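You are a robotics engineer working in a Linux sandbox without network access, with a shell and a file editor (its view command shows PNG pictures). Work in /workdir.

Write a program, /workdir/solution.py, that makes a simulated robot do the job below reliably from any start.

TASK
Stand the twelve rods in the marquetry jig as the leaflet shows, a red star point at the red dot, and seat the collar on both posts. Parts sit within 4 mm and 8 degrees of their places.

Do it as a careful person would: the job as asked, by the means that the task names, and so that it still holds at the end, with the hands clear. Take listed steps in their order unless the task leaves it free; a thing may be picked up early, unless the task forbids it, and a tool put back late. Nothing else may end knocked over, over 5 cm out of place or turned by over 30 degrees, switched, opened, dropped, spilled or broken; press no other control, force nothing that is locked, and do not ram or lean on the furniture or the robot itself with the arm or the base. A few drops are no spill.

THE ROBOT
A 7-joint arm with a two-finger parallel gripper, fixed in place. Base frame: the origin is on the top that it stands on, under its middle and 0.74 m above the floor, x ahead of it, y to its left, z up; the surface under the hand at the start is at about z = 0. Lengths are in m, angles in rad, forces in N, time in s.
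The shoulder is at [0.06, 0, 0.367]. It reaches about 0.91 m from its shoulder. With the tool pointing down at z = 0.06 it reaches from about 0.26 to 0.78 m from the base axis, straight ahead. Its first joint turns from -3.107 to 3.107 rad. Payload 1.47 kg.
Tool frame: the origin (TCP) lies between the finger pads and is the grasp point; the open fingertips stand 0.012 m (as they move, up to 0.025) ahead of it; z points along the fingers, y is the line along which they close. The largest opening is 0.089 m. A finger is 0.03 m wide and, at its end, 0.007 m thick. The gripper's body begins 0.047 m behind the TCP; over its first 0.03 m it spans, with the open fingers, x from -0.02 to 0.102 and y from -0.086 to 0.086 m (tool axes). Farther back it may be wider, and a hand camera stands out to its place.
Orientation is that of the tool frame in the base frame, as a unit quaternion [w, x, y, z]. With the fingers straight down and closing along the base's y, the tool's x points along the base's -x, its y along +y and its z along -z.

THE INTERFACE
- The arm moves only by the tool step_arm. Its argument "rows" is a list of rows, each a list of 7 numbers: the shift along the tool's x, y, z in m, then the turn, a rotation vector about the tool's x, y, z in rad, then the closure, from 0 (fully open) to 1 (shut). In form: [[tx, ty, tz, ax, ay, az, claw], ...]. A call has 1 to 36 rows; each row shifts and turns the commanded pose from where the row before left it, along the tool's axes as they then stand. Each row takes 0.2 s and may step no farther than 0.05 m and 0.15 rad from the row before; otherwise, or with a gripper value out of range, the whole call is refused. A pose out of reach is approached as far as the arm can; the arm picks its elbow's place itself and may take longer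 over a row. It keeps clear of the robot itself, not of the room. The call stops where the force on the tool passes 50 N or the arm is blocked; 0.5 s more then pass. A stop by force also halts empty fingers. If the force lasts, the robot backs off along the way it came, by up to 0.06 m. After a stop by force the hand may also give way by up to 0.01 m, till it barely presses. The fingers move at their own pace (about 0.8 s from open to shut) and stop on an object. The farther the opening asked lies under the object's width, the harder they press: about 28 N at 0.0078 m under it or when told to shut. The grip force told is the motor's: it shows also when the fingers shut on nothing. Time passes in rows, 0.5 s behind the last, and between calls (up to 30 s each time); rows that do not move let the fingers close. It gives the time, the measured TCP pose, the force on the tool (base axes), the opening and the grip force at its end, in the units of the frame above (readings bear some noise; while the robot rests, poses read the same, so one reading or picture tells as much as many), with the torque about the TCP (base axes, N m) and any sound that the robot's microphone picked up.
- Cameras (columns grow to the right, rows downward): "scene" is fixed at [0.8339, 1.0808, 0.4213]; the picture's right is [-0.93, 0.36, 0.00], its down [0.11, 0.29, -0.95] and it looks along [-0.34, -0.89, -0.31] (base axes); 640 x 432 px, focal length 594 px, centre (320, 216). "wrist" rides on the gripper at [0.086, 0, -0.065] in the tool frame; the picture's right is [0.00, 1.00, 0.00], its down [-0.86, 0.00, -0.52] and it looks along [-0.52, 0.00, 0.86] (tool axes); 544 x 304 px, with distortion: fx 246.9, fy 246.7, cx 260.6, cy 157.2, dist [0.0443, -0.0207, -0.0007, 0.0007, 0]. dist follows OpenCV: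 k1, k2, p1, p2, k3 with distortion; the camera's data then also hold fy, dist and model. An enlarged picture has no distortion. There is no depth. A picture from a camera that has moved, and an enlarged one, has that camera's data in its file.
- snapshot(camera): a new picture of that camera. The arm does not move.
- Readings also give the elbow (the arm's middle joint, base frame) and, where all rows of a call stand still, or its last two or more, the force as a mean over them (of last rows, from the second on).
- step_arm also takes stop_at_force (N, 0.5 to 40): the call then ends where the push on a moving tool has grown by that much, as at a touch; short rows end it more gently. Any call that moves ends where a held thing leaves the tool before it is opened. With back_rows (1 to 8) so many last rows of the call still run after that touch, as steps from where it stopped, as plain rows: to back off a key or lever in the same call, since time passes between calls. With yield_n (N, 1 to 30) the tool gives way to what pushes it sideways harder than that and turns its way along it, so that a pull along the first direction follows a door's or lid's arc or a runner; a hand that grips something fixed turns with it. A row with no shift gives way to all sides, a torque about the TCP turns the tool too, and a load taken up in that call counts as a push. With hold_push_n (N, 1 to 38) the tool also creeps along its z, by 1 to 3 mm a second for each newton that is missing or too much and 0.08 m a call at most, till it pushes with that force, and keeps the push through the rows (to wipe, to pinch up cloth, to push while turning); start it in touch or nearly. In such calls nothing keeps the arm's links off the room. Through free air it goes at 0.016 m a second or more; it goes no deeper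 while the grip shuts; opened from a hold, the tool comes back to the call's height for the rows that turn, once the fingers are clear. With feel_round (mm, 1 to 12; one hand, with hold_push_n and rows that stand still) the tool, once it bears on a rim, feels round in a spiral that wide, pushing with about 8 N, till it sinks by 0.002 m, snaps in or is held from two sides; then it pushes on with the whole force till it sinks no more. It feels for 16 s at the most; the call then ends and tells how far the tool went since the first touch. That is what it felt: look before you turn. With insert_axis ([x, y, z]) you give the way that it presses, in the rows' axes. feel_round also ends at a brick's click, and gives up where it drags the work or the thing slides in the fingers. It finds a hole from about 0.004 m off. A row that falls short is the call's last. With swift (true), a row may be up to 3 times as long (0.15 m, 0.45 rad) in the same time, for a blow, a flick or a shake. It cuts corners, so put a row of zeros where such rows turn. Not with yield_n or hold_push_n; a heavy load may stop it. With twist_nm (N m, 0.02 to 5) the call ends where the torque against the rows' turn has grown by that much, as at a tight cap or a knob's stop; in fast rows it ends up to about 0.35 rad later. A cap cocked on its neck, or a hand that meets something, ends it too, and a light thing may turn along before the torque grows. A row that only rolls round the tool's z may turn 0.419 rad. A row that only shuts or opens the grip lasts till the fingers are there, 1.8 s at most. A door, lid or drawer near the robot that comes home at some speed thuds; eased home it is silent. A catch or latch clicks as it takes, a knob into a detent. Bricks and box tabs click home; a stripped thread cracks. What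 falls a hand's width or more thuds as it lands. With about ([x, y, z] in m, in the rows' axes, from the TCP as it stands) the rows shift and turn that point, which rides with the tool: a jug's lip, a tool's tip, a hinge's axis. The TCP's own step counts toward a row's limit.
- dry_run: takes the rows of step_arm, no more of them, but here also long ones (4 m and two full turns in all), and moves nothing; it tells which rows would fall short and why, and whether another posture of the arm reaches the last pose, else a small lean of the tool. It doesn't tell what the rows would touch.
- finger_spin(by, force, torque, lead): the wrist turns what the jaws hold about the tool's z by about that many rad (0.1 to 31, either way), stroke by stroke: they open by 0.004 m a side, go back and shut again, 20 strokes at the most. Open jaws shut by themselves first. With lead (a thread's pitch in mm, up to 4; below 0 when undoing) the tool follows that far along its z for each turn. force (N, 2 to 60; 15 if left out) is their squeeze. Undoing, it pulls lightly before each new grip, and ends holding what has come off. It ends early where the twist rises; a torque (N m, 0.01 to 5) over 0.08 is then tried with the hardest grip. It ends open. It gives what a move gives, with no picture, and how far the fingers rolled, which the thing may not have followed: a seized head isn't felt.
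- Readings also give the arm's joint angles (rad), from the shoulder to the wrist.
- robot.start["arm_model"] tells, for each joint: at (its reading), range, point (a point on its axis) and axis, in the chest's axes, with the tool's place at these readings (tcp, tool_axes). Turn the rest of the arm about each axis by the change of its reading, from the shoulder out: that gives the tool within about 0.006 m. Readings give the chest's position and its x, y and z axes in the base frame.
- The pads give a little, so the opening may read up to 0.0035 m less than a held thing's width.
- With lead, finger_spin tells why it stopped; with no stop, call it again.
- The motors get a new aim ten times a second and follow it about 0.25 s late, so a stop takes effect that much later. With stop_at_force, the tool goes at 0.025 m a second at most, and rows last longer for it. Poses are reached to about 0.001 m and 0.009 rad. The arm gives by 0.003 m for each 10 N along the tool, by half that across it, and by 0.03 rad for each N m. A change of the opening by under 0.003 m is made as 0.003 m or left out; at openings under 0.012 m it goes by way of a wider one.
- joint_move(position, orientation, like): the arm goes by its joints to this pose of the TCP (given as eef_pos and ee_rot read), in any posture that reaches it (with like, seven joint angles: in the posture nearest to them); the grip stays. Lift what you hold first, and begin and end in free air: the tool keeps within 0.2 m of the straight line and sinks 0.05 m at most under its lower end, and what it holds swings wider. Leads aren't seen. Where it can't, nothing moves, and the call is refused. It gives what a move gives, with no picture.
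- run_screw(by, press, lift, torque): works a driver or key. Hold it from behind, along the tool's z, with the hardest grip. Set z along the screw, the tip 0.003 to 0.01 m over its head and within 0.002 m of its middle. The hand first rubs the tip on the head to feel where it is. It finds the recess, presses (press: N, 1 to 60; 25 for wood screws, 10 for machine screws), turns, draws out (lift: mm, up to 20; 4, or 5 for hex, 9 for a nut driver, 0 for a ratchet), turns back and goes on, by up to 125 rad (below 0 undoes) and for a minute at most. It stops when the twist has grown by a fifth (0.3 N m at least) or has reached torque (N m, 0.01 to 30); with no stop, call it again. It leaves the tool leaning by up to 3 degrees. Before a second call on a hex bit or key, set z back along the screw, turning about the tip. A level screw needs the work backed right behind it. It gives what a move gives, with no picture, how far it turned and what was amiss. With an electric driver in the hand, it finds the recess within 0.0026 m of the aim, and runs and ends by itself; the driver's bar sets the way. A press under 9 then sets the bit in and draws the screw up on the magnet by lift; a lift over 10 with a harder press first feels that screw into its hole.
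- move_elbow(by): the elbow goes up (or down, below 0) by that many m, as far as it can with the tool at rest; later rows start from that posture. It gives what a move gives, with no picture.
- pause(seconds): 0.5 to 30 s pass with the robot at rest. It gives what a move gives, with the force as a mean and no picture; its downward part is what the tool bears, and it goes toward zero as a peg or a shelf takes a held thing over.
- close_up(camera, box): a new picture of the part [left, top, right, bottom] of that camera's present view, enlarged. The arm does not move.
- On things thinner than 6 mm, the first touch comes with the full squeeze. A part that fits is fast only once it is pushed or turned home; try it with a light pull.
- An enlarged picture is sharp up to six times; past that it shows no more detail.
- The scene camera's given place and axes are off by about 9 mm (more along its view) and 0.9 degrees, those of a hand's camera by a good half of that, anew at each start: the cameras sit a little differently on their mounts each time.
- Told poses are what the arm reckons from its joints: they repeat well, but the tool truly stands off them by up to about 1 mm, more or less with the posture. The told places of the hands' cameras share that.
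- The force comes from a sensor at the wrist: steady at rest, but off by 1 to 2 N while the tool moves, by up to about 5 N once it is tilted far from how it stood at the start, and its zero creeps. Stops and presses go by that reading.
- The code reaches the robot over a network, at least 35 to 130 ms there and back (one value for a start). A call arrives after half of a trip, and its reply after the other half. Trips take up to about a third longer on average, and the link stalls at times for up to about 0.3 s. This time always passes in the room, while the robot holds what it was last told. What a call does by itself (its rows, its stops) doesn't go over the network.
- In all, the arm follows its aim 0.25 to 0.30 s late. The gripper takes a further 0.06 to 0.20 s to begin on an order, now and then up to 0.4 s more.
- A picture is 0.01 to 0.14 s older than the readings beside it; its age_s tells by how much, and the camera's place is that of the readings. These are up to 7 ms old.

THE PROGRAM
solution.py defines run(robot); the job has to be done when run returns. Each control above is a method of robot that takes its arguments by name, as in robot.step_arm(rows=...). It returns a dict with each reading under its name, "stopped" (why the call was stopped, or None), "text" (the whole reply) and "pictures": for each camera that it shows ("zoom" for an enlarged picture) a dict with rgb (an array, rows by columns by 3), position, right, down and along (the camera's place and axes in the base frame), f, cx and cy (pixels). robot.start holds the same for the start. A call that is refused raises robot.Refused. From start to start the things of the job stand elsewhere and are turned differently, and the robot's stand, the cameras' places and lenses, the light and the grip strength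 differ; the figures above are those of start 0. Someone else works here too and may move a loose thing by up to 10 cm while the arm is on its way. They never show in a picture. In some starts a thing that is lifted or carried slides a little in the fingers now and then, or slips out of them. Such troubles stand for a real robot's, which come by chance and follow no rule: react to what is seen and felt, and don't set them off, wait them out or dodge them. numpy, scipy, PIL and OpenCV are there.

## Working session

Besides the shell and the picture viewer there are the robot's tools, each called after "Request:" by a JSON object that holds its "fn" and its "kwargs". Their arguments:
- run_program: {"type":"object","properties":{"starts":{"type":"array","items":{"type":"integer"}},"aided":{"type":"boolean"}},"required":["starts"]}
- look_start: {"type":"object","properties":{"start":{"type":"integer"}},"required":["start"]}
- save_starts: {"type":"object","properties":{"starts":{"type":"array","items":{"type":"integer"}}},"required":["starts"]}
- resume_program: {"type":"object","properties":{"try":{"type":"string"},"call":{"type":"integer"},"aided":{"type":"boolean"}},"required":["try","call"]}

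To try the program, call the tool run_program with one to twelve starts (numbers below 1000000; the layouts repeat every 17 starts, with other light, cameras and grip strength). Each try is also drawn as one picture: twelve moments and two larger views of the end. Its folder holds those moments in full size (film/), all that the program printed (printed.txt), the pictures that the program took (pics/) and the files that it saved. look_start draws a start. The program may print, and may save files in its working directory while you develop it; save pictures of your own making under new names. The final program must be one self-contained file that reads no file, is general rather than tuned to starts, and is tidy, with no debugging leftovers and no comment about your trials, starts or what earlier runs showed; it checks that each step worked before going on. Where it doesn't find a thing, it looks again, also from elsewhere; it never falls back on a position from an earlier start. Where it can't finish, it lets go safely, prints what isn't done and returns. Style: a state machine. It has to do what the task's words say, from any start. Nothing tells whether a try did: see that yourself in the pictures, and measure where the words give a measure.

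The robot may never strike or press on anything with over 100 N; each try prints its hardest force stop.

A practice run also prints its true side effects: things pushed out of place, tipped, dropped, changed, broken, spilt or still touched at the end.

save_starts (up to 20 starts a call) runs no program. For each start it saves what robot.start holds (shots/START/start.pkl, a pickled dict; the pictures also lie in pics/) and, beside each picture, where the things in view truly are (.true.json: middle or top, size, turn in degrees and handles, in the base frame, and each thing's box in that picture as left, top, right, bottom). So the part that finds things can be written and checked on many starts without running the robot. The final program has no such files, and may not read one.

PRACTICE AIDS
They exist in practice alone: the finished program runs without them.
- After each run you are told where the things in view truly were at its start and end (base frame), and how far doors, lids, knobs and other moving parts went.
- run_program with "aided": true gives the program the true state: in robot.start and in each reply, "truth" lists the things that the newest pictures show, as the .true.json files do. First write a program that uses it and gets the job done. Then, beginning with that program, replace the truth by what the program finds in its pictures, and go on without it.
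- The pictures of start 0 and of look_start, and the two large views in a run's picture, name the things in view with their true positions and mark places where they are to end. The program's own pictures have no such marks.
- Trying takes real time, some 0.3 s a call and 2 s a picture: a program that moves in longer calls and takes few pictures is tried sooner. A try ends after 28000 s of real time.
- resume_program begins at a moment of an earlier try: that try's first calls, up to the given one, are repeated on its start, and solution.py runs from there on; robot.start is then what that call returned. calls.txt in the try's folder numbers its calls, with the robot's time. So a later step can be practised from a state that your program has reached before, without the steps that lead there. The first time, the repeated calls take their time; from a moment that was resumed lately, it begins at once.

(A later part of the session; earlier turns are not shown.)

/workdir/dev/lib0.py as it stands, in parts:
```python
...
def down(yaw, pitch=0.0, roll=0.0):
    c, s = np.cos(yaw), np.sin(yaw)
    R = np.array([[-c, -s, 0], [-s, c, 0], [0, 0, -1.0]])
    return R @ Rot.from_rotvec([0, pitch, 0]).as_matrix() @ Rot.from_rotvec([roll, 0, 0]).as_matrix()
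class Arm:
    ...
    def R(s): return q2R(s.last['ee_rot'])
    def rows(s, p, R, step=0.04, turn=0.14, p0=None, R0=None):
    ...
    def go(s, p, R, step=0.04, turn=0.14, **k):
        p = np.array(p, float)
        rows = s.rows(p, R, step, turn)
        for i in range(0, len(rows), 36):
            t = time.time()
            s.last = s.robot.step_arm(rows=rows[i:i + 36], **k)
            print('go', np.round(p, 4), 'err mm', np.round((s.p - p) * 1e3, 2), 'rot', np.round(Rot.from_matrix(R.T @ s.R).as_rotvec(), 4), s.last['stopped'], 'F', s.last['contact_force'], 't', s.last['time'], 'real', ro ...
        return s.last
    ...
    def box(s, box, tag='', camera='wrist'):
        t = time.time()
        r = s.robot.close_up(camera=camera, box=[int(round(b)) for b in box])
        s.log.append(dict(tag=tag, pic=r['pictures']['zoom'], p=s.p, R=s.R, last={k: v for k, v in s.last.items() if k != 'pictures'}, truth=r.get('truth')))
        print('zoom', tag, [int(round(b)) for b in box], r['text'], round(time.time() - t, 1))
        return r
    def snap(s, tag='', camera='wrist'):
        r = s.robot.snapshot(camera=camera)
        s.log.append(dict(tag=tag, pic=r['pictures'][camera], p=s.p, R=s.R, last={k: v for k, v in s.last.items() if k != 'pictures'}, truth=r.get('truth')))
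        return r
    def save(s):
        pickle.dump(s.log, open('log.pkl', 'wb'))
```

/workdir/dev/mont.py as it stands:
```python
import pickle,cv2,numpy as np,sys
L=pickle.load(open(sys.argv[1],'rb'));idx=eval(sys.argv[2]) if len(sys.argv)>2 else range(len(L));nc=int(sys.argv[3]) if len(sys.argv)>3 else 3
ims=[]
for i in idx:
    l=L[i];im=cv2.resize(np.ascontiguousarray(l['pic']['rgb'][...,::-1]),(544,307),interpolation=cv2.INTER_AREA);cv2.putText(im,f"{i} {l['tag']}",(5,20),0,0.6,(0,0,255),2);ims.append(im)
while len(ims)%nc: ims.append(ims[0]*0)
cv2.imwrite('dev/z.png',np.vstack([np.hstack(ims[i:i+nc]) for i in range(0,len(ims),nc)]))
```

Request:
{"fn": "resume_program", "kwargs": {"try": "runs/004_start0", "call": 67, "aided": true}}

```text
start 0: the program ran to its end; ended at 87 s after 11 calls; force stops 0; side effects: none; picture: runs/005_start0/film.png
truly, at the start (base frame, m): red marquetry rod middle [0.611, 0.288, 0.025], turned 178.0 degrees; yellow marquetry rod middle [0.261, 0.191, 0.025], turned 151.0 degrees; red marquetry rod middle [0.781, 0.219, 0.025], turned -160.0 degrees; yellow marquetry rod middle [0.741, 0.449, 0.025], turned -90.0 degrees; red marquetry rod middle [0.39, 0.067, 0.025], turned -8.0 degrees; yellow marquetry rod middle [0.399, -0.107, 0.025], turned -146.0 degrees; brown marquetry rod middle [0.511, 0.347, 0.025], turned -91.0 degrees; brown marquetry rod middle [0.68, 0.171, 0.025], turned 169.0 degrees; brown marquetry rod middle [0.66, 0.343, 0.025], turned -31.0 degrees; brown marquetry rod middle [0.411, 0.211, 0.025], turned -150.0 degrees; brown marquetry rod middle [0.189, 0.062, 0.025], turned -92.0 degrees; brown marquetry rod middle [0.385, -0.037, 0.025], turned -150.0 degrees; clamping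 collar middle [0.461, -0.212, 0.007], turned -124.0 degrees
truly, at the end (base frame, m): red marquetry rod middle [0.611, 0.288, 0.025], turned 178.0 degrees; yellow marquetry rod middle [0.261, 0.191, 0.025], turned 151.0 degrees; red marquetry rod middle [0.781, 0.219, 0.025], turned -160.0 degrees; yellow marquetry rod middle [0.741, 0.449, 0.025], turned -90.0 degrees; red marquetry rod middle [0.39, 0.067, 0.025], turned -8.0 degrees; yellow marquetry rod middle [0.336, -0.127, 0.025], turned -145.0 degrees; brown marquetry rod middle [0.511, 0.347, 0.025], turned -91.0 degrees; brown marquetry rod middle [0.68, 0.171, 0.025], turned 169.0 degrees; brown marquetry rod middle [0.66, 0.343, 0.025], turned -31.0 degrees; brown marquetry rod middle [0.411, 0.211, 0.025], turned -150.0 degrees; brown marquetry rod middle [0.189, 0.062, 0.025], turned -92.0 degrees; brown marquetry rod middle [0.385, -0.037, 0.025], turned -150.0 degrees; clamping collar middle [0.461, -0.212, 0.007], turned -124.0 degrees; leaflet middle [0.78, -0.003, 0.133], turned -141.0 degrees
    None [('y', [0.399, -0.107, 0.025], -146.0, 0)]
    None [('y', [0.399, -0.107, 0.025], -146.0, 0)]
go [ 0.3993 -0.1065  0.11  ] err mm [ 0.3  0.4 -0.2] rot [ 0.0011 -0.0017 -0.0029] None F [-0.1, -0.1, 0.1] t 84.4 real 0.3 q [-0.803, 0.141, 0.466, 2.662, -0.176, 0.358, 1.843]
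    None [('y', [0.399, -0.107, 0.025], -146.0, 0)]
go [ 0.3993 -0.1065  0.1   ] err mm [ 0.2 -0.5  0.6] rot [ 0.0011 -0.0017 -0.0046] None F [-0.1, -0.1, -0.2] t 85.3 real 0.3 q [-0.787, 0.178, 0.436, 2.658, -0.227, 0.328, 1.88]
    None [('y', [0.352, -0.122, 0.025], -143.0, 0)]
go [ 0.3993 -0.1065  0.09  ] err mm [0.3 0.3 0. ] rot [-0.0042  0.0068  0.0043] None F [0.0, -0.3, 0.2] t 86.1 real 0.3 q [-0.808, 0.229, 0.442, 2.642, -0.342, 0.316, 1.981]
    None [('y', [0.336, -0.127, 0.025], -145.0, 0)]
go [ 0.3993 -0.1065  0.082 ] err mm [-0.4 -0.3 -0.3] rot [ 0.0011 -0.0017  0.0043] None F [0.3, -0.4, 0.2] t 87.0 real 0.3 q [-0.792, 0.258, 0.41, 2.646, -0.377, 0.274, 1.998]
    None [('y', [0.336, -0.127, 0.025], -145.0, 0)]
```

```bash
cd /workdir
cat > dev/e4.py <<'E'
def run(robot):
    a = Arm(robot); rng = np.random.default_rng(0)
    p = a.p.copy(); R = a.R.copy(); log = []
    def to(p1, R1, tag):
        nonlocal p, R
        a.last = robot.step_arm(rows=a.rows(p1, R1, p0=p, R0=R)); p, R = p1, R1
        log.append((tag, p, R, a.p, a.R, a.last['joint angles']))
    P = np.array([0.5, 0.13, 0.2]); R0 = down(0.35)
    to(P, R0, 'a')
    for i in range(70):
        to(P + rng.uniform(-0.0017, 0.0017, 3), R0, 'pos')
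    for i in range(40):
        to(P, R0 @ Rot.from_rotvec(rng.uniform(-0.015, 0.015, 3)).as_matrix(), 'rot')
    to(P, R0, 'a')
    for i in range(30):
        to(P + [0, 0, -0.003 * i], R0, 'z')
    pickle.dump(log, open('log.pkl', 'wb'))
E
cat dev/lib0.py dev/e4.py > solution.py
```

```text
(no output)
```

Request:
{"fn": "run_program", "kwargs": {"starts": [0,13]}}

```text
start 0: the program ran to its end; ended at 114 s after 142 calls; force stops 0; side effects: none; picture: runs/006_start0/film.png
truly, at the start (base frame, m): red marquetry rod middle [0.611, 0.288, 0.025], turned 178.0 degrees; yellow marquetry rod middle [0.261, 0.191, 0.025], turned 151.0 degrees; red marquetry rod middle [0.781, 0.219, 0.025], turned -160.0 degrees; yellow marquetry rod middle [0.741, 0.449, 0.025], turned -90.0 degrees; red marquetry rod middle [0.39, 0.067, 0.025], turned -8.0 degrees; yellow marquetry rod middle [0.399, -0.107, 0.025], turned -146.0 degrees; brown marquetry rod middle [0.511, 0.347, 0.025], turned -91.0 degrees; brown marquetry rod middle [0.68, 0.171, 0.025], turned 169.0 degrees; brown marquetry rod middle [0.66, 0.343, 0.025], turned -31.0 degrees; brown marquetry rod middle [0.411, 0.211, 0.025], turned -150.0 degrees; brown marquetry rod middle [0.189, 0.062, 0.025], turned -92.0 degrees; brown marquetry rod middle [0.385, -0.037, 0.025], turned -150.0 degrees; clamping collar middle [0.461, -0.212, 0.007], turned -124.0 degrees
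truly, at the end (base frame, m): red marquetry rod middle [0.611, 0.288, 0.025], turned 178.0 degrees; yellow marquetry rod middle [0.261, 0.191, 0.025], turned 151.0 degrees; red marquetry rod middle [0.781, 0.219, 0.025], turned -160.0 degrees; yellow marquetry rod middle [0.741, 0.449, 0.025], turned -90.0 degrees; red marquetry rod middle [0.39, 0.067, 0.025], turned -8.0 degrees; yellow marquetry rod middle [0.399, -0.107, 0.025], turned -146.0 degrees; brown marquetry rod middle [0.511, 0.347, 0.025], turned -91.0 degrees; brown marquetry rod middle [0.68, 0.171, 0.025], turned 169.0 degrees; brown marquetry rod middle [0.66, 0.343, 0.025], turned -31.0 degrees; brown marquetry rod middle [0.411, 0.211, 0.025], turned -150.0 degrees; brown marquetry rod middle [0.189, 0.062, 0.025], turned -92.0 degrees; brown marquetry rod middle [0.385, -0.037, 0.025], turned -150.0 degrees; clamping collar middle [0.461, -0.212, 0.007], turned -124.0 degrees; leaflet middle [0.78, -0.003, 0.133], turned -141.0 degrees

start 13: the program ran to its end; ended at 125 s after 142 calls; force stops 0; side effects: none; picture: runs/006_start13/film.png
truly, at the start (base frame, m): red marquetry rod middle [0.354, -0.11, 0.025], turned -117.0 degrees; yellow marquetry rod middle [0.201, -0.116, 0.025], turned 108.0 degrees; red marquetry rod middle [0.572, -0.398, 0.025], turned -168.0 degrees; yellow marquetry rod middle [0.707, -0.235, 0.025], turned 76.0 degrees; red marquetry rod middle [0.298, -0.364, 0.025], turned -110.0 degrees; yellow marquetry rod middle [0.111, -0.266, 0.025], turned 131.0 degrees; brown marquetry rod middle [0.524, -0.194, 0.025], turned 130.0 degrees; brown marquetry rod middle [0.45, -0.36, 0.025], turned 156.0 degrees; brown marquetry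 rod middle [0.672, -0.381, 0.025], turned 85.0 degrees; brown marquetry rod middle [0.204, -0.244, 0.025], turned 141.0 degrees; brown marquetry rod middle [0.003, -0.212, 0.025], turned -151.0 degrees; brown marquetry rod middle [0.194, -0.395, 0.025], turned 141.0 degrees; clamping collar middle [0.029, -0.421, 0.007], turned -173.0 degrees; leaflet middle [0.409, -0.555, 0.133], turned 178.0 degrees
truly, at the end (base frame, m): red marquetry rod middle [0.354, -0.11, 0.025], turned -117.0 degrees; yellow marquetry rod middle [0.201, -0.116, 0.025], turned 108.0 degrees; red marquetry rod middle [0.572, -0.398, 0.025], turned -168.0 degrees; yellow marquetry rod middle [0.707, -0.235, 0.025], turned 76.0 degrees; red marquetry rod middle [0.298, -0.364, 0.025], turned -110.0 degrees; yellow marquetry rod middle [0.111, -0.266, 0.025], turned 131.0 degrees; brown marquetry rod middle [0.524, -0.194, 0.025], turned 130.0 degrees; brown marquetry rod middle [0.45, -0.36, 0.025], turned 156.0 degrees; brown marquetry rod middle [0.672, -0.381, 0.025], turned 85.0 degrees; brown marquetry rod middle [0.204, -0.244, 0.025], turned 141.0 degrees; brown marquetry rod middle [0.003, -0.212, 0.025], turned -151.0 degrees; brown marquetry rod middle [0.194, -0.395, 0.025], turned 141.0 degrees; clamping collar middle [0.029, -0.421, 0.007], turned -173.0 degrees
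```

```bash
cd /workdir; python3 -c "import matplotlib; print(matplotlib.__version__)"; cat > dev/q.py <<'E'
import pickle,numpy as np
from scipy.spatial.transform import Rotation as Rot
import matplotlib; matplotlib.use('Agg'); import matplotlib.pyplot as plt
f,ax=plt.subplots(2,4,figsize=(16,8))
for r,s in enumerate((0,13)):
    L=pickle.load(open(f'runs/006_start{s}/log.pkl','rb'))
    P=np.array([0.5,0.13,0.2]);R0=L[0][2]
    c=np.array([l[1]-P for l in L if l[0]=='pos'])*1e3;m=np.array([l[3]-P for l in L if l[0]=='pos'])*1e3
    ax[r,0].plot(m[:,0],m[:,1],'o');ax[r,0].set_aspect(1)
    for a,b in zip(c,m): ax[r,0].plot([a[0],b[0]],[a[1],b[1]],'k',lw=.5)
    ax[r,1].plot(c[:,2],m[:,2],'o')
    print('pos err',(m-c).mean(0),(m-c).std(0))
    c=np.array([Rot.from_matrix(l[2]@R0.T).as_rotvec() for l in L if l[0]=='rot'])*1e3;m=np.array([Rot.from_matrix(l[4]@R0.T).as_rotvec() for l in L if l[0]=='rot'])*1e3
    ax[r,2].plot(m[:,0],m[:,1],'o');ax[r,2].set_aspect(1)
    for a,b in zip(c,m): ax[r,2].plot([a[0],b[0]],[a[1],b[1]],'k',lw=.5)
    print('rot err',(m-c).mean(0),(m-c).std(0))
    e=np.array([l[3]-l[1] for l in L if l[0]=='z'])*1e3
    ax[r,3].plot(e,'.-')
plt.tight_layout();plt.savefig('dev/z.png',dpi=80)
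E
python3 dev/q.py
```

```text
Traceback (most recent call last):
  File "<string>", line 1, in <module>
    import matplotlib; print(matplotlib.__version__)
    ^^^^^^^^^^^^^^^^^
ModuleNotFoundError: No module named 'matplotlib'
Traceback (most recent call last):
  File "/workdir/dev/q.py", line 3, in <module>
    import matplotlib; matplotlib.use('Agg'); import matplotlib.pyplot as plt
    ^^^^^^^^^^^^^^^^^
ModuleNotFoundError: No module named 'matplotlib'
```

View /workdir/dev/z.png

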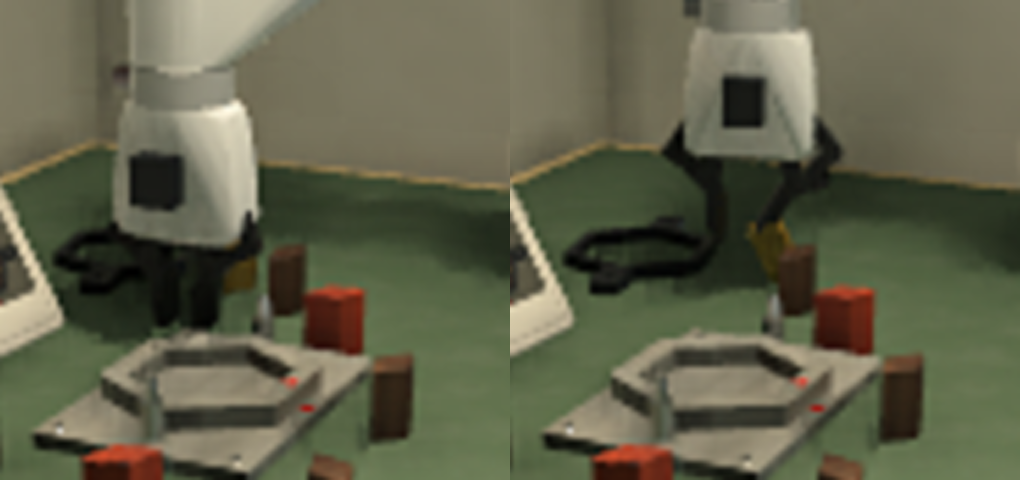

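```bash
cd /workdir; cat > dev/q.py <<'E'
import pickle,numpy as np,cv2
from scipy.spatial.transform import Rotation as Rot
def panel(pts,lim,lines=None):
    im=np.full((320,320,3),255,np.uint8);f=lambda q:(int(160+q[0]/lim*150),int(160-q[1]/lim*150))
    cv2.rectangle(im,(0,0),(319,319),(0,0,0));cv2.line(im,(0,160),(320,160),(200,200,200));cv2.line(im,(160,0),(160,320),(200,200,200))
    if lines is not None:
        for a,b in zip(lines,pts): cv2.line(im,f(a),f(b),(150,150,150))
    for q in pts: cv2.circle(im,f(q),3,(0,0,255),-1)
    return im
rows=[]
for r,s in enumerate((0,13)):
    L=pickle.load(open(f'runs/006_start{s}/log.pkl','rb'))
    P=np.array([0.5,0.13,0.2]);R0=L[0][2]
    c=np.array([l[1]-P for l in L if l[0]=='pos'])*1e3;m=np.array([l[3]-P for l in L if l[0]=='pos'])*1e3
    ps=[panel(m[:,:2],3,c[:,:2]),panel(np.c_[c[:,2],m[:,2]],3)]
    print('pos err',(m-c).mean(0),(m-c).std(0))
    c=np.array([Rot.from_matrix(l[2]@R0.T).as_rotvec() for l in L if l[0]=='rot'])*1e3;m=np.array([Rot.from_matrix(l[4]@R0.T).as_rotvec() for l in L if l[0]=='rot'])*1e3
    ps.append(panel(m[:,:2],25,c[:,:2]));ps.append(panel(np.c_[c[:,2],m[:,2]],25))
    print('rot err',(m-c).mean(0),(m-c).std(0))
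    e=np.array([l[3]-l[1] for l in L if l[0]=='z'])*1e3
    print(np.round(e.T,1))
    rows.append(np.hstack(ps))
cv2.imwrite('dev/z.png',np.vstack(rows))
E
python3 dev/q.py
```

```text
pos err [ 0.04668471 -0.47016284 -0.32483767] [0.29952624 0.303693   0.31992468]
rot err [0.04586425 1.07673784 0.96935509] [2.66693015 2.34238907 2.34633091]
[[-0.3  0.   0.3  0.4  0.3  0.4  0.7  0.4 -0.1  0.4  0.5 -0.2  0.1  0.2
  -0.2  0.2 -0.2  0.  -0.1 -0.3  0.   0.2  0.4  0.2  0.2  0.   0.   0.2
   0.3  0.5]
 [-0.6 -0.4 -0.3 -0.3 -0.4 -0.5 -0.2 -0.3  0.  -0.5 -0.4 -0.1  0.   0.
  -0.1 -0.1 -0.8 -0.9 -0.7 -0.4 -0.4 -0.2 -0.2 -0.3 -0.4 -0.4 -0.4 -0.5
  -0.2 -0.5]
 [-0.7  0.  -0.2 -0.3 -0.7  0.  -0.5  0.4 -0.7 -0.2 -0.1 -0.6  0.1 -0.4
  -0.4 -0.6 -0.1 -0.3 -0.3 -0.3 -0.1 -0.7 -0.3 -0.1  0.  -0.1 -0.3 -0.5
  -0.2 -0.2]]
pos err [ 0.162399   -0.14016284  0.10373376] [0.32509457 0.3531516  0.31517911]
rot err [-0.12372673 -0.83157532  0.50054695] [2.62604594 2.59484576 2.28606974]
[[ 0.   0.   0.3  0.   0.1  0.6  0.5  0.5  0.3  0.2  0.1  0.2  0.2  0.2
   0.2  0.1  0.3  0.2  0.4  0.2  0.5  0.4  0.   0.4  0.2  0.4  0.3  0.3
   0.5  0.7]
 [ 0.   0.   0.   0.  -0.1  0.2  0.1  0.2  0.1  0.3  0.1  0.2  0.   0.1
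   0.3  0.2  0.   0.2  0.2  0.3  0.1  0.2 -0.8 -0.8 -0.5 -0.5 -0.3 -0.2
  -0.2 -0.4]
 [-0.1  1.1  0.9  0.1  0.   0.  -0.2 -0.  -0.3  0.5  0.1  0.1  0.  -0.3
   0.7  0.5  0.5  0.4  0.1  0.3  0.2 -0.2 -0.1  0.5  0.6  0.3  0.2  0.2
   0.3 -0.2]]
```

View /workdir/dev/z.png

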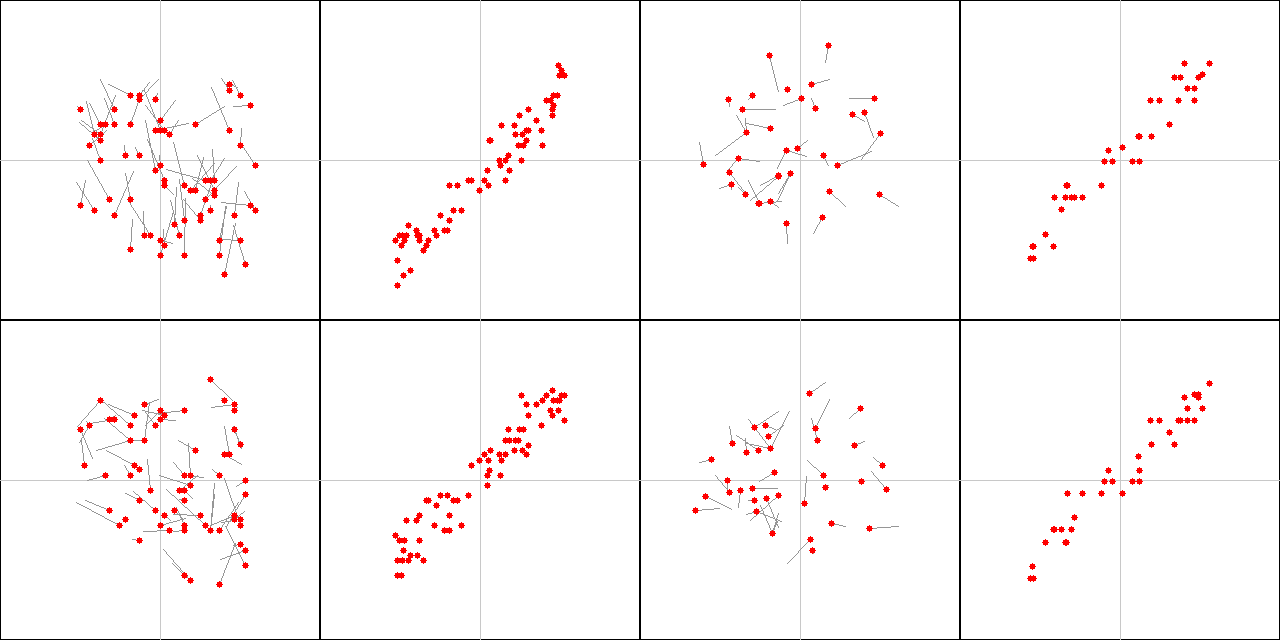

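```bash
cd /workdir
cat > dev/e5.py <<'E'
def run(robot):
    a = Arm(robot)
    S = robot.start['pictures']['scene']
    def sz(P, h, tag):
        v = np.array([S['right'], S['down'], S['along']]) @ (P - S['position'])
        u, w = S['cx'] + S['f'] * v[0] / v[2], S['cy'] + S['f'] * v[1] / v[2]; h = h * S['f'] / v[2]
        a.box([u - h * 1.48, w - h, u + h * 1.48, w + h], tag, 'scene')
    P = np.array([0.52, 0.2, 0.13]); az = np.arctan2(*(S['position'] - P)[1::-1])
    a.go([0.45, 0.1, 0.3], down(az)); a.claw = 0.58
    a.go(P, down(az)); sz(P + [0, 0, 0.07], 0.11, 'front37')
    a.claw = 0.0; a.go(P, down(az)); robot.pause(seconds=1); sz(P + [0, 0, 0.07], 0.11, 'front89')
    a.claw = 0.73
    a.go(P, down(az + np.pi / 2)); sz(P + [0, 0, 0.07], 0.11, 'side')
    sz(P + [-0.1, -0.1, 0.12], 0.2, 'arm')
    a.claw = 0
    a.go([0.35, 0.1, 0.33], down(3.3)); a.snap('stand')
    a.go([0.2, 0.3, 0.3], down(4.2, -0.2)); a.snap('stand')
    a.go([0.4, 0.0, 0.2], down(3.14, -0.45)); a.snap('stand')
    a.go([0.2, -0.3, 0.3], down(2.1, -0.2)); a.snap('stand')
    a.go([0.4, -0.2, 0.4], down(0.5, -0.2)); a.snap('leaf')
    a.go([0.5, 0.2, 0.45], down(-0.3, -0.2)); a.snap('leaf')
    a.go([0.55, 0.1, 0.45], down(0.3)); a.snap('leaf')
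    a.snap('scene', 'scene')
    a.save()
E
cat dev/lib0.py dev/e5.py > solution.py
```

```text
(no output)
```

Request:
{"fn": "run_program", "kwargs": {"starts": [0], "aided": true}}

```text
start 0: the program ran to its end; ended at 29 s after 24 calls; force stops 0; side effects: pressed on wallx+ with the arm or base; picture: runs/007_start0/film.png
truly, at the start (base frame, m): red marquetry rod middle [0.611, 0.288, 0.025], turned 178.0 degrees; yellow marquetry rod middle [0.261, 0.191, 0.025], turned 151.0 degrees; red marquetry rod middle [0.781, 0.219, 0.025], turned -160.0 degrees; yellow marquetry rod middle [0.741, 0.449, 0.025], turned -90.0 degrees; red marquetry rod middle [0.39, 0.067, 0.025], turned -8.0 degrees; yellow marquetry rod middle [0.399, -0.107, 0.025], turned -146.0 degrees; brown marquetry rod middle [0.511, 0.347, 0.025], turned -91.0 degrees; brown marquetry rod middle [0.68, 0.171, 0.025], turned 169.0 degrees; brown marquetry rod middle [0.66, 0.343, 0.025], turned -31.0 degrees; brown marquetry rod middle [0.411, 0.211, 0.025], turned -150.0 degrees; brown marquetry rod middle [0.189, 0.062, 0.025], turned -92.0 degrees; brown marquetry rod middle [0.385, -0.037, 0.025], turned -150.0 degrees; clamping collar middle [0.461, -0.212, 0.007], turned -124.0 degrees
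truly, at the end (base frame, m): red marquetry rod middle [0.611, 0.288, 0.025], turned 178.0 degrees; yellow marquetry rod middle [0.261, 0.191, 0.025], turned 151.0 degrees; red marquetry rod middle [0.781, 0.219, 0.025], turned -160.0 degrees; yellow marquetry rod middle [0.741, 0.449, 0.025], turned -90.0 degrees; red marquetry rod middle [0.39, 0.067, 0.025], turned -8.0 degrees; yellow marquetry rod middle [0.399, -0.107, 0.025], turned -146.0 degrees; brown marquetry rod middle [0.511, 0.347, 0.025], turned -91.0 degrees; brown marquetry rod middle [0.68, 0.171, 0.025], turned 169.0 degrees; brown marquetry rod middle [0.66, 0.343, 0.025], turned -31.0 degrees; brown marquetry rod middle [0.411, 0.211, 0.025], turned -150.0 degrees; brown marquetry rod middle [0.189, 0.062, 0.025], turned -92.0 degrees; brown marquetry rod middle [0.385, -0.037, 0.025], turned -150.0 degrees; clamping collar middle [0.461, -0.212, 0.007], turned -124.0 degrees; leaflet middle [0.78, -0.003, 0.133], turned -141.0 degrees
go [0.45 0.1  0.3 ] err mm [-0.4  0.  -0.8] rot [-0.0005 -0.0028  0.0003] None F [-0.2, -0.1, 0.0] t 2.5 real 0.8 q [-0.497, -0.257, 0.71, 2.327, 0.197, 1.019, 2.004]
go [0.52 0.2  0.13] err mm [ 1.2 -0.4  0.1] rot [-0.0023  0.0033  0.0003] None F [0.0, -0.2, 0.7] t 4.3 real 0.6 q [-0.23, 0.527, 0.656, 2.087, -0.506, 0.691, 2.676]
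zoom front37 [206, 101, 408, 238] 3.15 times; it has an f, cx and cy of its own 0.4
go [0.52 0.2  0.13] err mm [-0.3 -0.3 -0.2] rot [-0.0007  0.0044  0.0003] None F [-0.3, 0.1, 0.2] t 5.7 real 0.4 q [-0.23, 0.524, 0.654, 2.094, -0.506, 0.684, 2.677]
zoom front89 [206, 101, 408, 238] 3.15 times; it has an f, cx and cy of its own 0.3
go [0.52 0.2  0.13] err mm [-0.1 -0.5  0. ] rot [ 0.0043  0.0013 -0.0005] None F [-0.2, 0.1, 0.0] t 10.3 real 0.9 q [-0.487, 0.674, 0.939, 2.073, -0.78, 0.791, 1.281]
zoom side [206, 101, 408, 238] 3.15 times; it has an f, cx and cy of its own 0.4
zoom arm [176, 14, 506, 237] 1.94 times; it has an f, cx and cy of its own 0.3
go [0.35 0.1  0.33] err mm [-0.5  0.5 -0.7] rot [-0.0005  0.006   0.0023] None F [0.0, 0.2, 0.3] t 12.6 real 0.7 q [-1.778, 0.895, 2.334, 2.515, -0.616, 1.377, 0.763]
go [0.2 0.3 0.3] err mm [-1.7  0.2  1. ] rot [-0.0007 -0.0064 -0.0082] None F [-0.2, 0.2, 0.3] t 14.6 real 0.6 q [-1.066, 0.431, 2.285, 2.36, -0.283, 1.295, 0.342]
go [0.4 0.  0.2] err mm [-1.6 -1.9 -1.9] rot [ 0.0037 -0.0041 -0.0004] None F [-0.3, -0.4, 0.2] t 17.3 real 0.8 q [-1.285, 0.489, 1.346, 2.248, -0.422, 1.297, 0.372]
go [ 0.2 -0.3  0.3] err mm [ 69.3 101.5 -32. ] rot [-0.1166 -0.0713 -0.3401] stopped in row 9: the arm was blocked; the commanded pose is now the measured one F [0.0, 0.1, -0.1] t 22.4 real 1.6 q [-2.681, 0.689, 2.08, 2.47, -0.548, 1.408, 0.478]
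go [ 0.4 -0.2  0.4] err mm [0.5 0.5 0.1] rot [-0.0032  0.0008 -0.0033] None F [0.1, 0.3, 0.2] t 25.9 real 1.1 q [-2.733, 0.588, 2.313, 2.213, -0.286, 1.227, 2.361]
go [0.5  0.2  0.45] err mm [ -48.6 -199.3  -25.4] rot [-0.0811  0.0018 -0.3904] None F [-0.2, 0.2, 0.3] t 27.7 real 0.7 q [-3.054, 0.461, 3.061, 2.257, -0.017, 1.147, 3.061]
go [0.55 0.1  0.45] err mm [-0.2  0.1  0.9] rot [ 0.0006 -0.004   0.0009] None F [0.0, -0.3, 0.1] t 29.3 real 0.5 q [-2.873, -0.077, 3.07, 1.597, 0.005, 1.466, 3.04]
```

```bash
cd /workdir; cat > dev/grid.py <<'E'
import pickle,cv2,numpy as np
L=pickle.load(open('runs/007_start0/log.pkl','rb'))
def proj(p,P):
    v=(P-p['position'])@np.array([p['right'],p['down'],p['along']]).T
    return np.stack([p['cx']+p['f']*v[...,0]/v[...,2],p['cy']+p['f']*v[...,1]/v[...,2]],-1)
ims=[]
for i,ax in((0,1),(1,1),(2,0)):
    l=L[i];a,z=np.meshgrid(np.arange(-0.13,0.13,0.0005),np.arange(-0.2,0.05,0.0005))
    P=l['p']+a[...,None]*l['R'][:,ax]+z[...,None]*l['R'][:,2]
    u=proj(l['pic'],P).astype(np.float32)
    im=cv2.remap(((l['pic']['rgb'][...,::-1]/255.)**0.6*255).astype(np.uint8),u[...,0],u[...,1],1)
    for k in range(20,520,40): cv2.line(im,(k,0),(k,500),(255,150,0) if k!=260 else (0,0,255),1)
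    for k in range(0,500,40): cv2.line(im,(0,k),(520,k),(255,150,0) if k!=400 else (0,0,255),1)
    ims.append(im)
cv2.imwrite('dev/z2.png',np.hstack(ims))
E
python3 dev/grid.py; python3 dev/mont.py runs/007_start0/log.pkl "range(3,12)"
```

```text
(no output)
```

View /workdir/dev/z2.png

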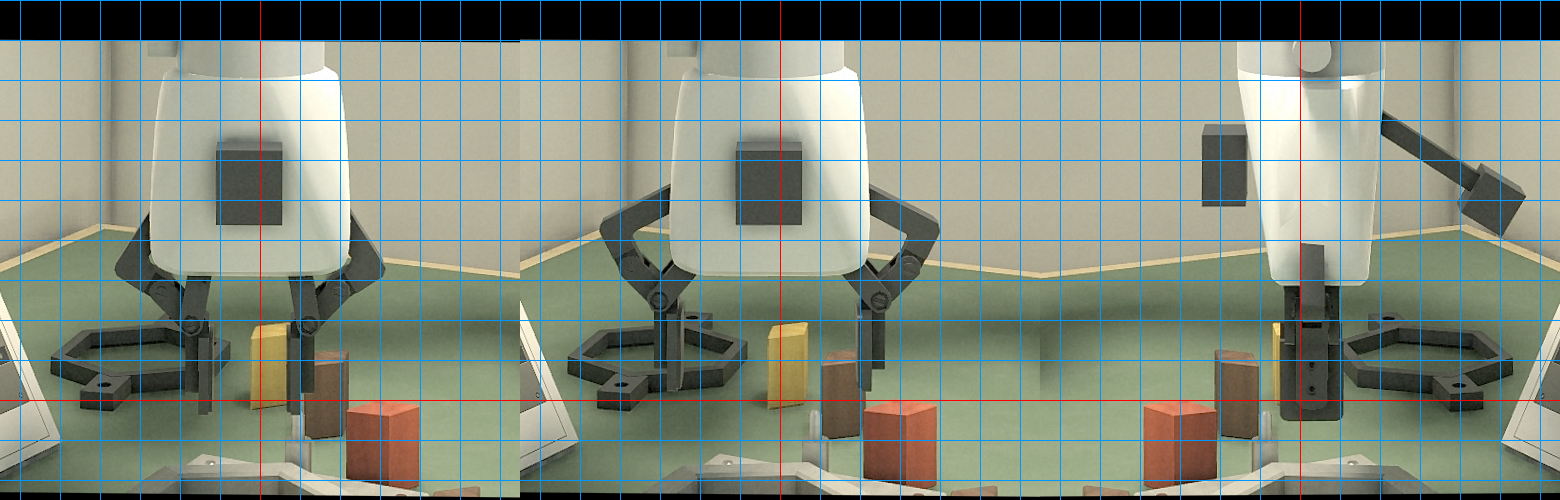

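View /workdir/dev/z.png

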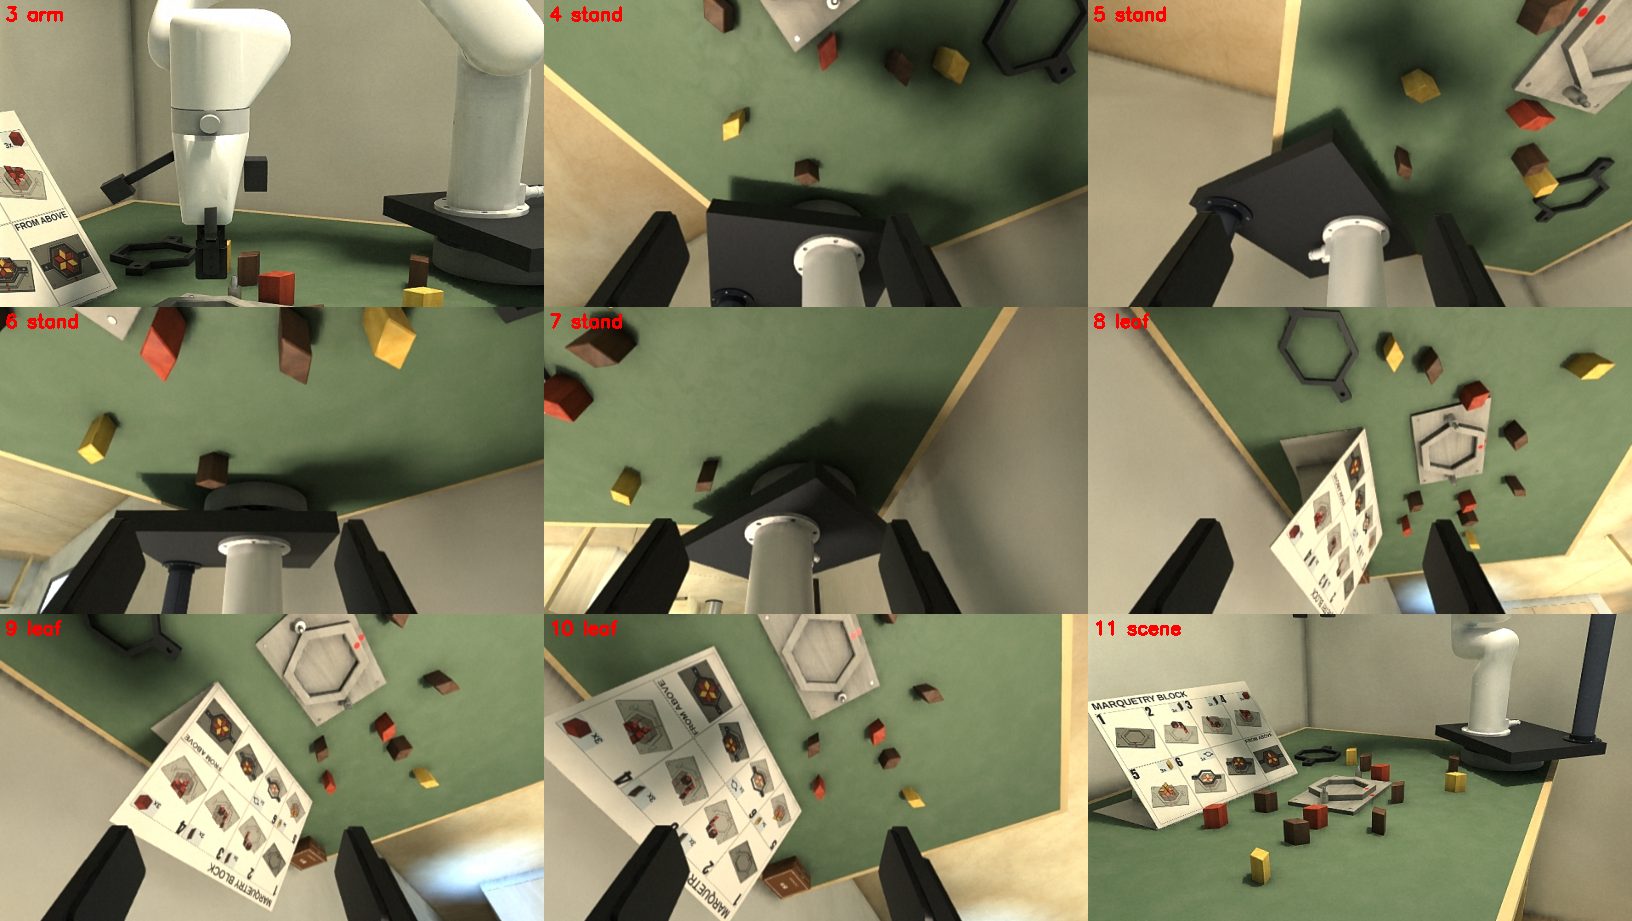

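```bash
cd /workdir
cat > dev/kin.py <<'E'
class Kin:
    def __init__(s, start):
        m = start['arm_model']; s.at = np.array(m['at']); s.rng = np.array(m['range'])
        A = np.array(start['chest axes']).T; o = np.array(start['chest position'])
        s.pt = np.array(m['point']) @ A.T + o; s.ax = np.array(m['axis']) @ A.T
        s.ax /= np.linalg.norm(s.ax, axis=1)[:, None]
        s.tcp = A @ m['tcp'] + o; s.Rt = A @ np.array(m['tool_axes']).T
    def fk(s, q):
        R = np.eye(3); t = np.zeros(3); P = []; A = []
        Rs = Rot.from_rotvec(s.ax * (q - s.at)[:, None]).as_matrix()
        for i in range(7):
            P.append(R @ s.pt[i] + t); A.append(R @ s.ax[i])
            t = t + R @ (s.pt[i] - Rs[i] @ s.pt[i]); R = R @ Rs[i]
        return R @ s.tcp + t, R @ s.Rt, np.array(P), np.array(A)
E
cat > dev/k1.py <<'E'
import pickle,numpy as np,sys
from scipy.spatial.transform import Rotation as Rot
exec(open('dev/kin.py').read())
np.set_printoptions(precision=4,suppress=True,linewidth=150)
for i in(0,5,13):
    k=Kin(pickle.load(open(f'shots/{i}/start.pkl','rb')))
    p,R,P,A=k.fk(np.zeros(7));print(p,R,sep='\n');print(np.c_[P,A]) if i==0 else print(P[3:].ravel())
k=Kin(pickle.load(open(f'shots/0/start.pkl','rb')))
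for q in([0,0,0,np.pi/2,0,np.pi/2,0],[0,0.5,0,2.3,0,0.3,0],[-2.681, 0.689, 2.08, 2.47, -0.548, 1.408, 0.478]):
    p,R,P,A=k.fk(np.array(q));print(p,R.ravel());print(P[[3,4,6]].ravel())
L=pickle.load(open('runs/007_start0/log.pkl','rb'))
print([np.round((k.fk(np.array(l['last']['joint angles']))[0]-l['p'])*1e3,1) for l in L])
E
python3 dev/k1.py
```

```text
[-0.0411 -0.      1.2494]
[[-1.      0.0002 -0.0002]
 [-0.0002 -1.      0.    ]
 [-0.0002 -0.0001  1.    ]]
[[ 0.06   -0.0001  0.3671  0.      0.      1.    ]
 [ 0.06   -0.0001  0.3671 -0.0002  1.      0.    ]
 [ 0.06   -0.0001  0.6601 -0.      0.0001  1.    ]
 [ 0.1125 -0.      0.6601 -0.0002  1.     -0.0001]
 [ 0.0349 -0.0001  1.0026 -0.0001  0.0001  1.    ]
 [ 0.0349 -0.0001  1.0026 -0.0002  1.     -0.0001]
 [-0.0411 -0.0001  1.0996 -0.0002  0.      1.    ]]
[-0.0409 -0.0001  1.2494]
[[-1.     -0.0002 -0.    ]
 [ 0.0002 -1.     -0.0001]
 [-0.     -0.0001  1.    ]]
[ 0.1127 -0.0002  0.66    0.0351 -0.0001  1.0025  0.0351 -0.0001  1.0025 -0.0409 -0.0001  1.0996]
[-0.041   0.0001  1.2494]
[[-1.     -0.0002 -0.0001]
 [ 0.0002 -1.      0.0001]
 [-0.0001  0.0001  1.    ]]
[ 0.1124 -0.      0.66    0.0349  0.0001  1.0025  0.0349  0.0001  1.0025 -0.041   0.      1.0996]
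[0.531  0.     0.4909] [ 1.      0.0002  0.0002  0.0002 -1.     -0.0002  0.0002  0.0003 -1.    ]
[ 0.1125 -0.      0.6601  0.455  -0.      0.7377  0.531  -0.      0.6407]
[0.5206 0.     0.059 ] [ 0.9991  0.0002  0.0417  0.0002 -1.     -0.0001  0.0417  0.0002 -0.9991]
[ 0.2465 -0.      0.5991  0.4344 -0.      0.3024  0.5143 -0.      0.2086]
[ 0.2695 -0.1989  0.2679] [ 0.7405 -0.6303 -0.2332 -0.6134 -0.7757  0.1488 -0.2747  0.033  -0.961 ]
[-0.0688 -0.1152  0.6096  0.255  -0.2214  0.5247  0.3044 -0.2212  0.4118]
[array([0.2, 0.2, 0.5]), array([ 0.5, -0.4, -0. ]), array([ 0.2, -0.4,  0.2]), array([ 0.2, -0.4,  0.2]), array([-0.3, -0.2, -0.1]), array([-0.2,  0.2,  0.4]), array([ 0.2, -0.3,  0.3]), array([ 0.2, -0.4, -0.1]), array([0.1, 0.1, 0.5]), array([-0.2, -0.1, -0.1]), array([ 0.1, -0.6, -0.4]), array([ 0.1, -0.6, -0.4])]
```

```bash
cd /workdir; cat > dev/bp.py <<'E'
import pickle,numpy as np,cv2
from scipy.spatial.transform import Rotation as Rot
L=pickle.load(open('runs/007_start0/log.pkl','rb'))
c=np.array([9.9,-0.3,-1.9,-9.5,4.1,-4])*1e-3
def cam(p):
    A=np.array([p['right'],p['down'],p['along']]).T
    return p['position']+A@c[:3],A@Rot.from_rotvec(c[3:]).as_matrix()
def proj(p,P):
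    C,A=cam(p);v=(P-C)@A;x=v[...,:2]/v[...,2:];r2=(x**2).sum(-1,keepdims=True);k=p['dist']
    x=x*(1+k[0]*r2+k[1]*r2**2);u=x*[p['f'],p['fy']]+[p['cx'],p['cy']];u[(v[...,2]<0)|(r2[...,0]>2.2)]=-9
    return u
ims=[]
for i in(4,5,7):
    x,y=np.meshgrid(np.arange(0.3,-0.2,-0.001),np.arange(0.3,-0.2,-0.001),indexing='ij')
    u=proj(L[i]['pic'],np.stack([x,y,0*x+0.1],-1)).astype(np.float32)
    im=cv2.remap(((L[i]['pic']['rgb'][...,::-1]/255.)**0.5*255).astype(np.uint8),u[...,0],u[...,1],1)
    for k in range(0,500,50):
        cv2.line(im,(k,0),(k,500),(255,150,0) if k!=300 else (0,0,255),1);cv2.line(im,(0,k),(500,k),(255,150,0) if k!=300 else (0,0,255),1)
    ims.append(im)
cv2.imwrite('dev/z.png',np.hstack(ims))
# top views of the table from the scene camera of every layout
import json
out=[]
for s in range(17):
    p=pickle.load(open(f'shots/{s}/start.pkl','rb'))['pictures']['scene']
    x,y=np.meshgrid(np.arange(1.2,-0.6,-0.006),np.arange(1.0,-0.9,-0.006),indexing='ij')
    v=(np.stack([x,y,0*x],-1)-p['position'])@np.array([p['right'],p['down'],p['along']]).T
    u=(v[...,:2]/v[...,2:]*p['f']+[p['cx'],p['cy']]).astype(np.float32);u[v[...,2]<0]=-9
    im=cv2.remap(np.ascontiguousarray(p['rgb'][...,::-1]),u[...,0],u[...,1],1)
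    f=lambda X,Y:(int((1.0-Y)/0.006),int((1.2-X)/0.006))
    cv2.circle(im,f(0.06,0),3,(0,0,255),-1);cv2.circle(im,f(0.06,0),50,(0,0,255),1)
    for t in json.load(open(f'shots/{s}/pics/000_scene.true.json'))['things']: cv2.circle(im,f(*t['centre'][:2]),2,(255,255,0),-1)
    cv2.putText(im,str(s),(5,20),0,0.7,(255,0,255),2);out.append(im)
out+=[out[0]*0]*3
cv2.imwrite('dev/z2.png',np.vstack([np.hstack(out[i:i+5]) for i in range(0,20,5)]))
E
python3 dev/bp.py
```

```text
(no output)
```

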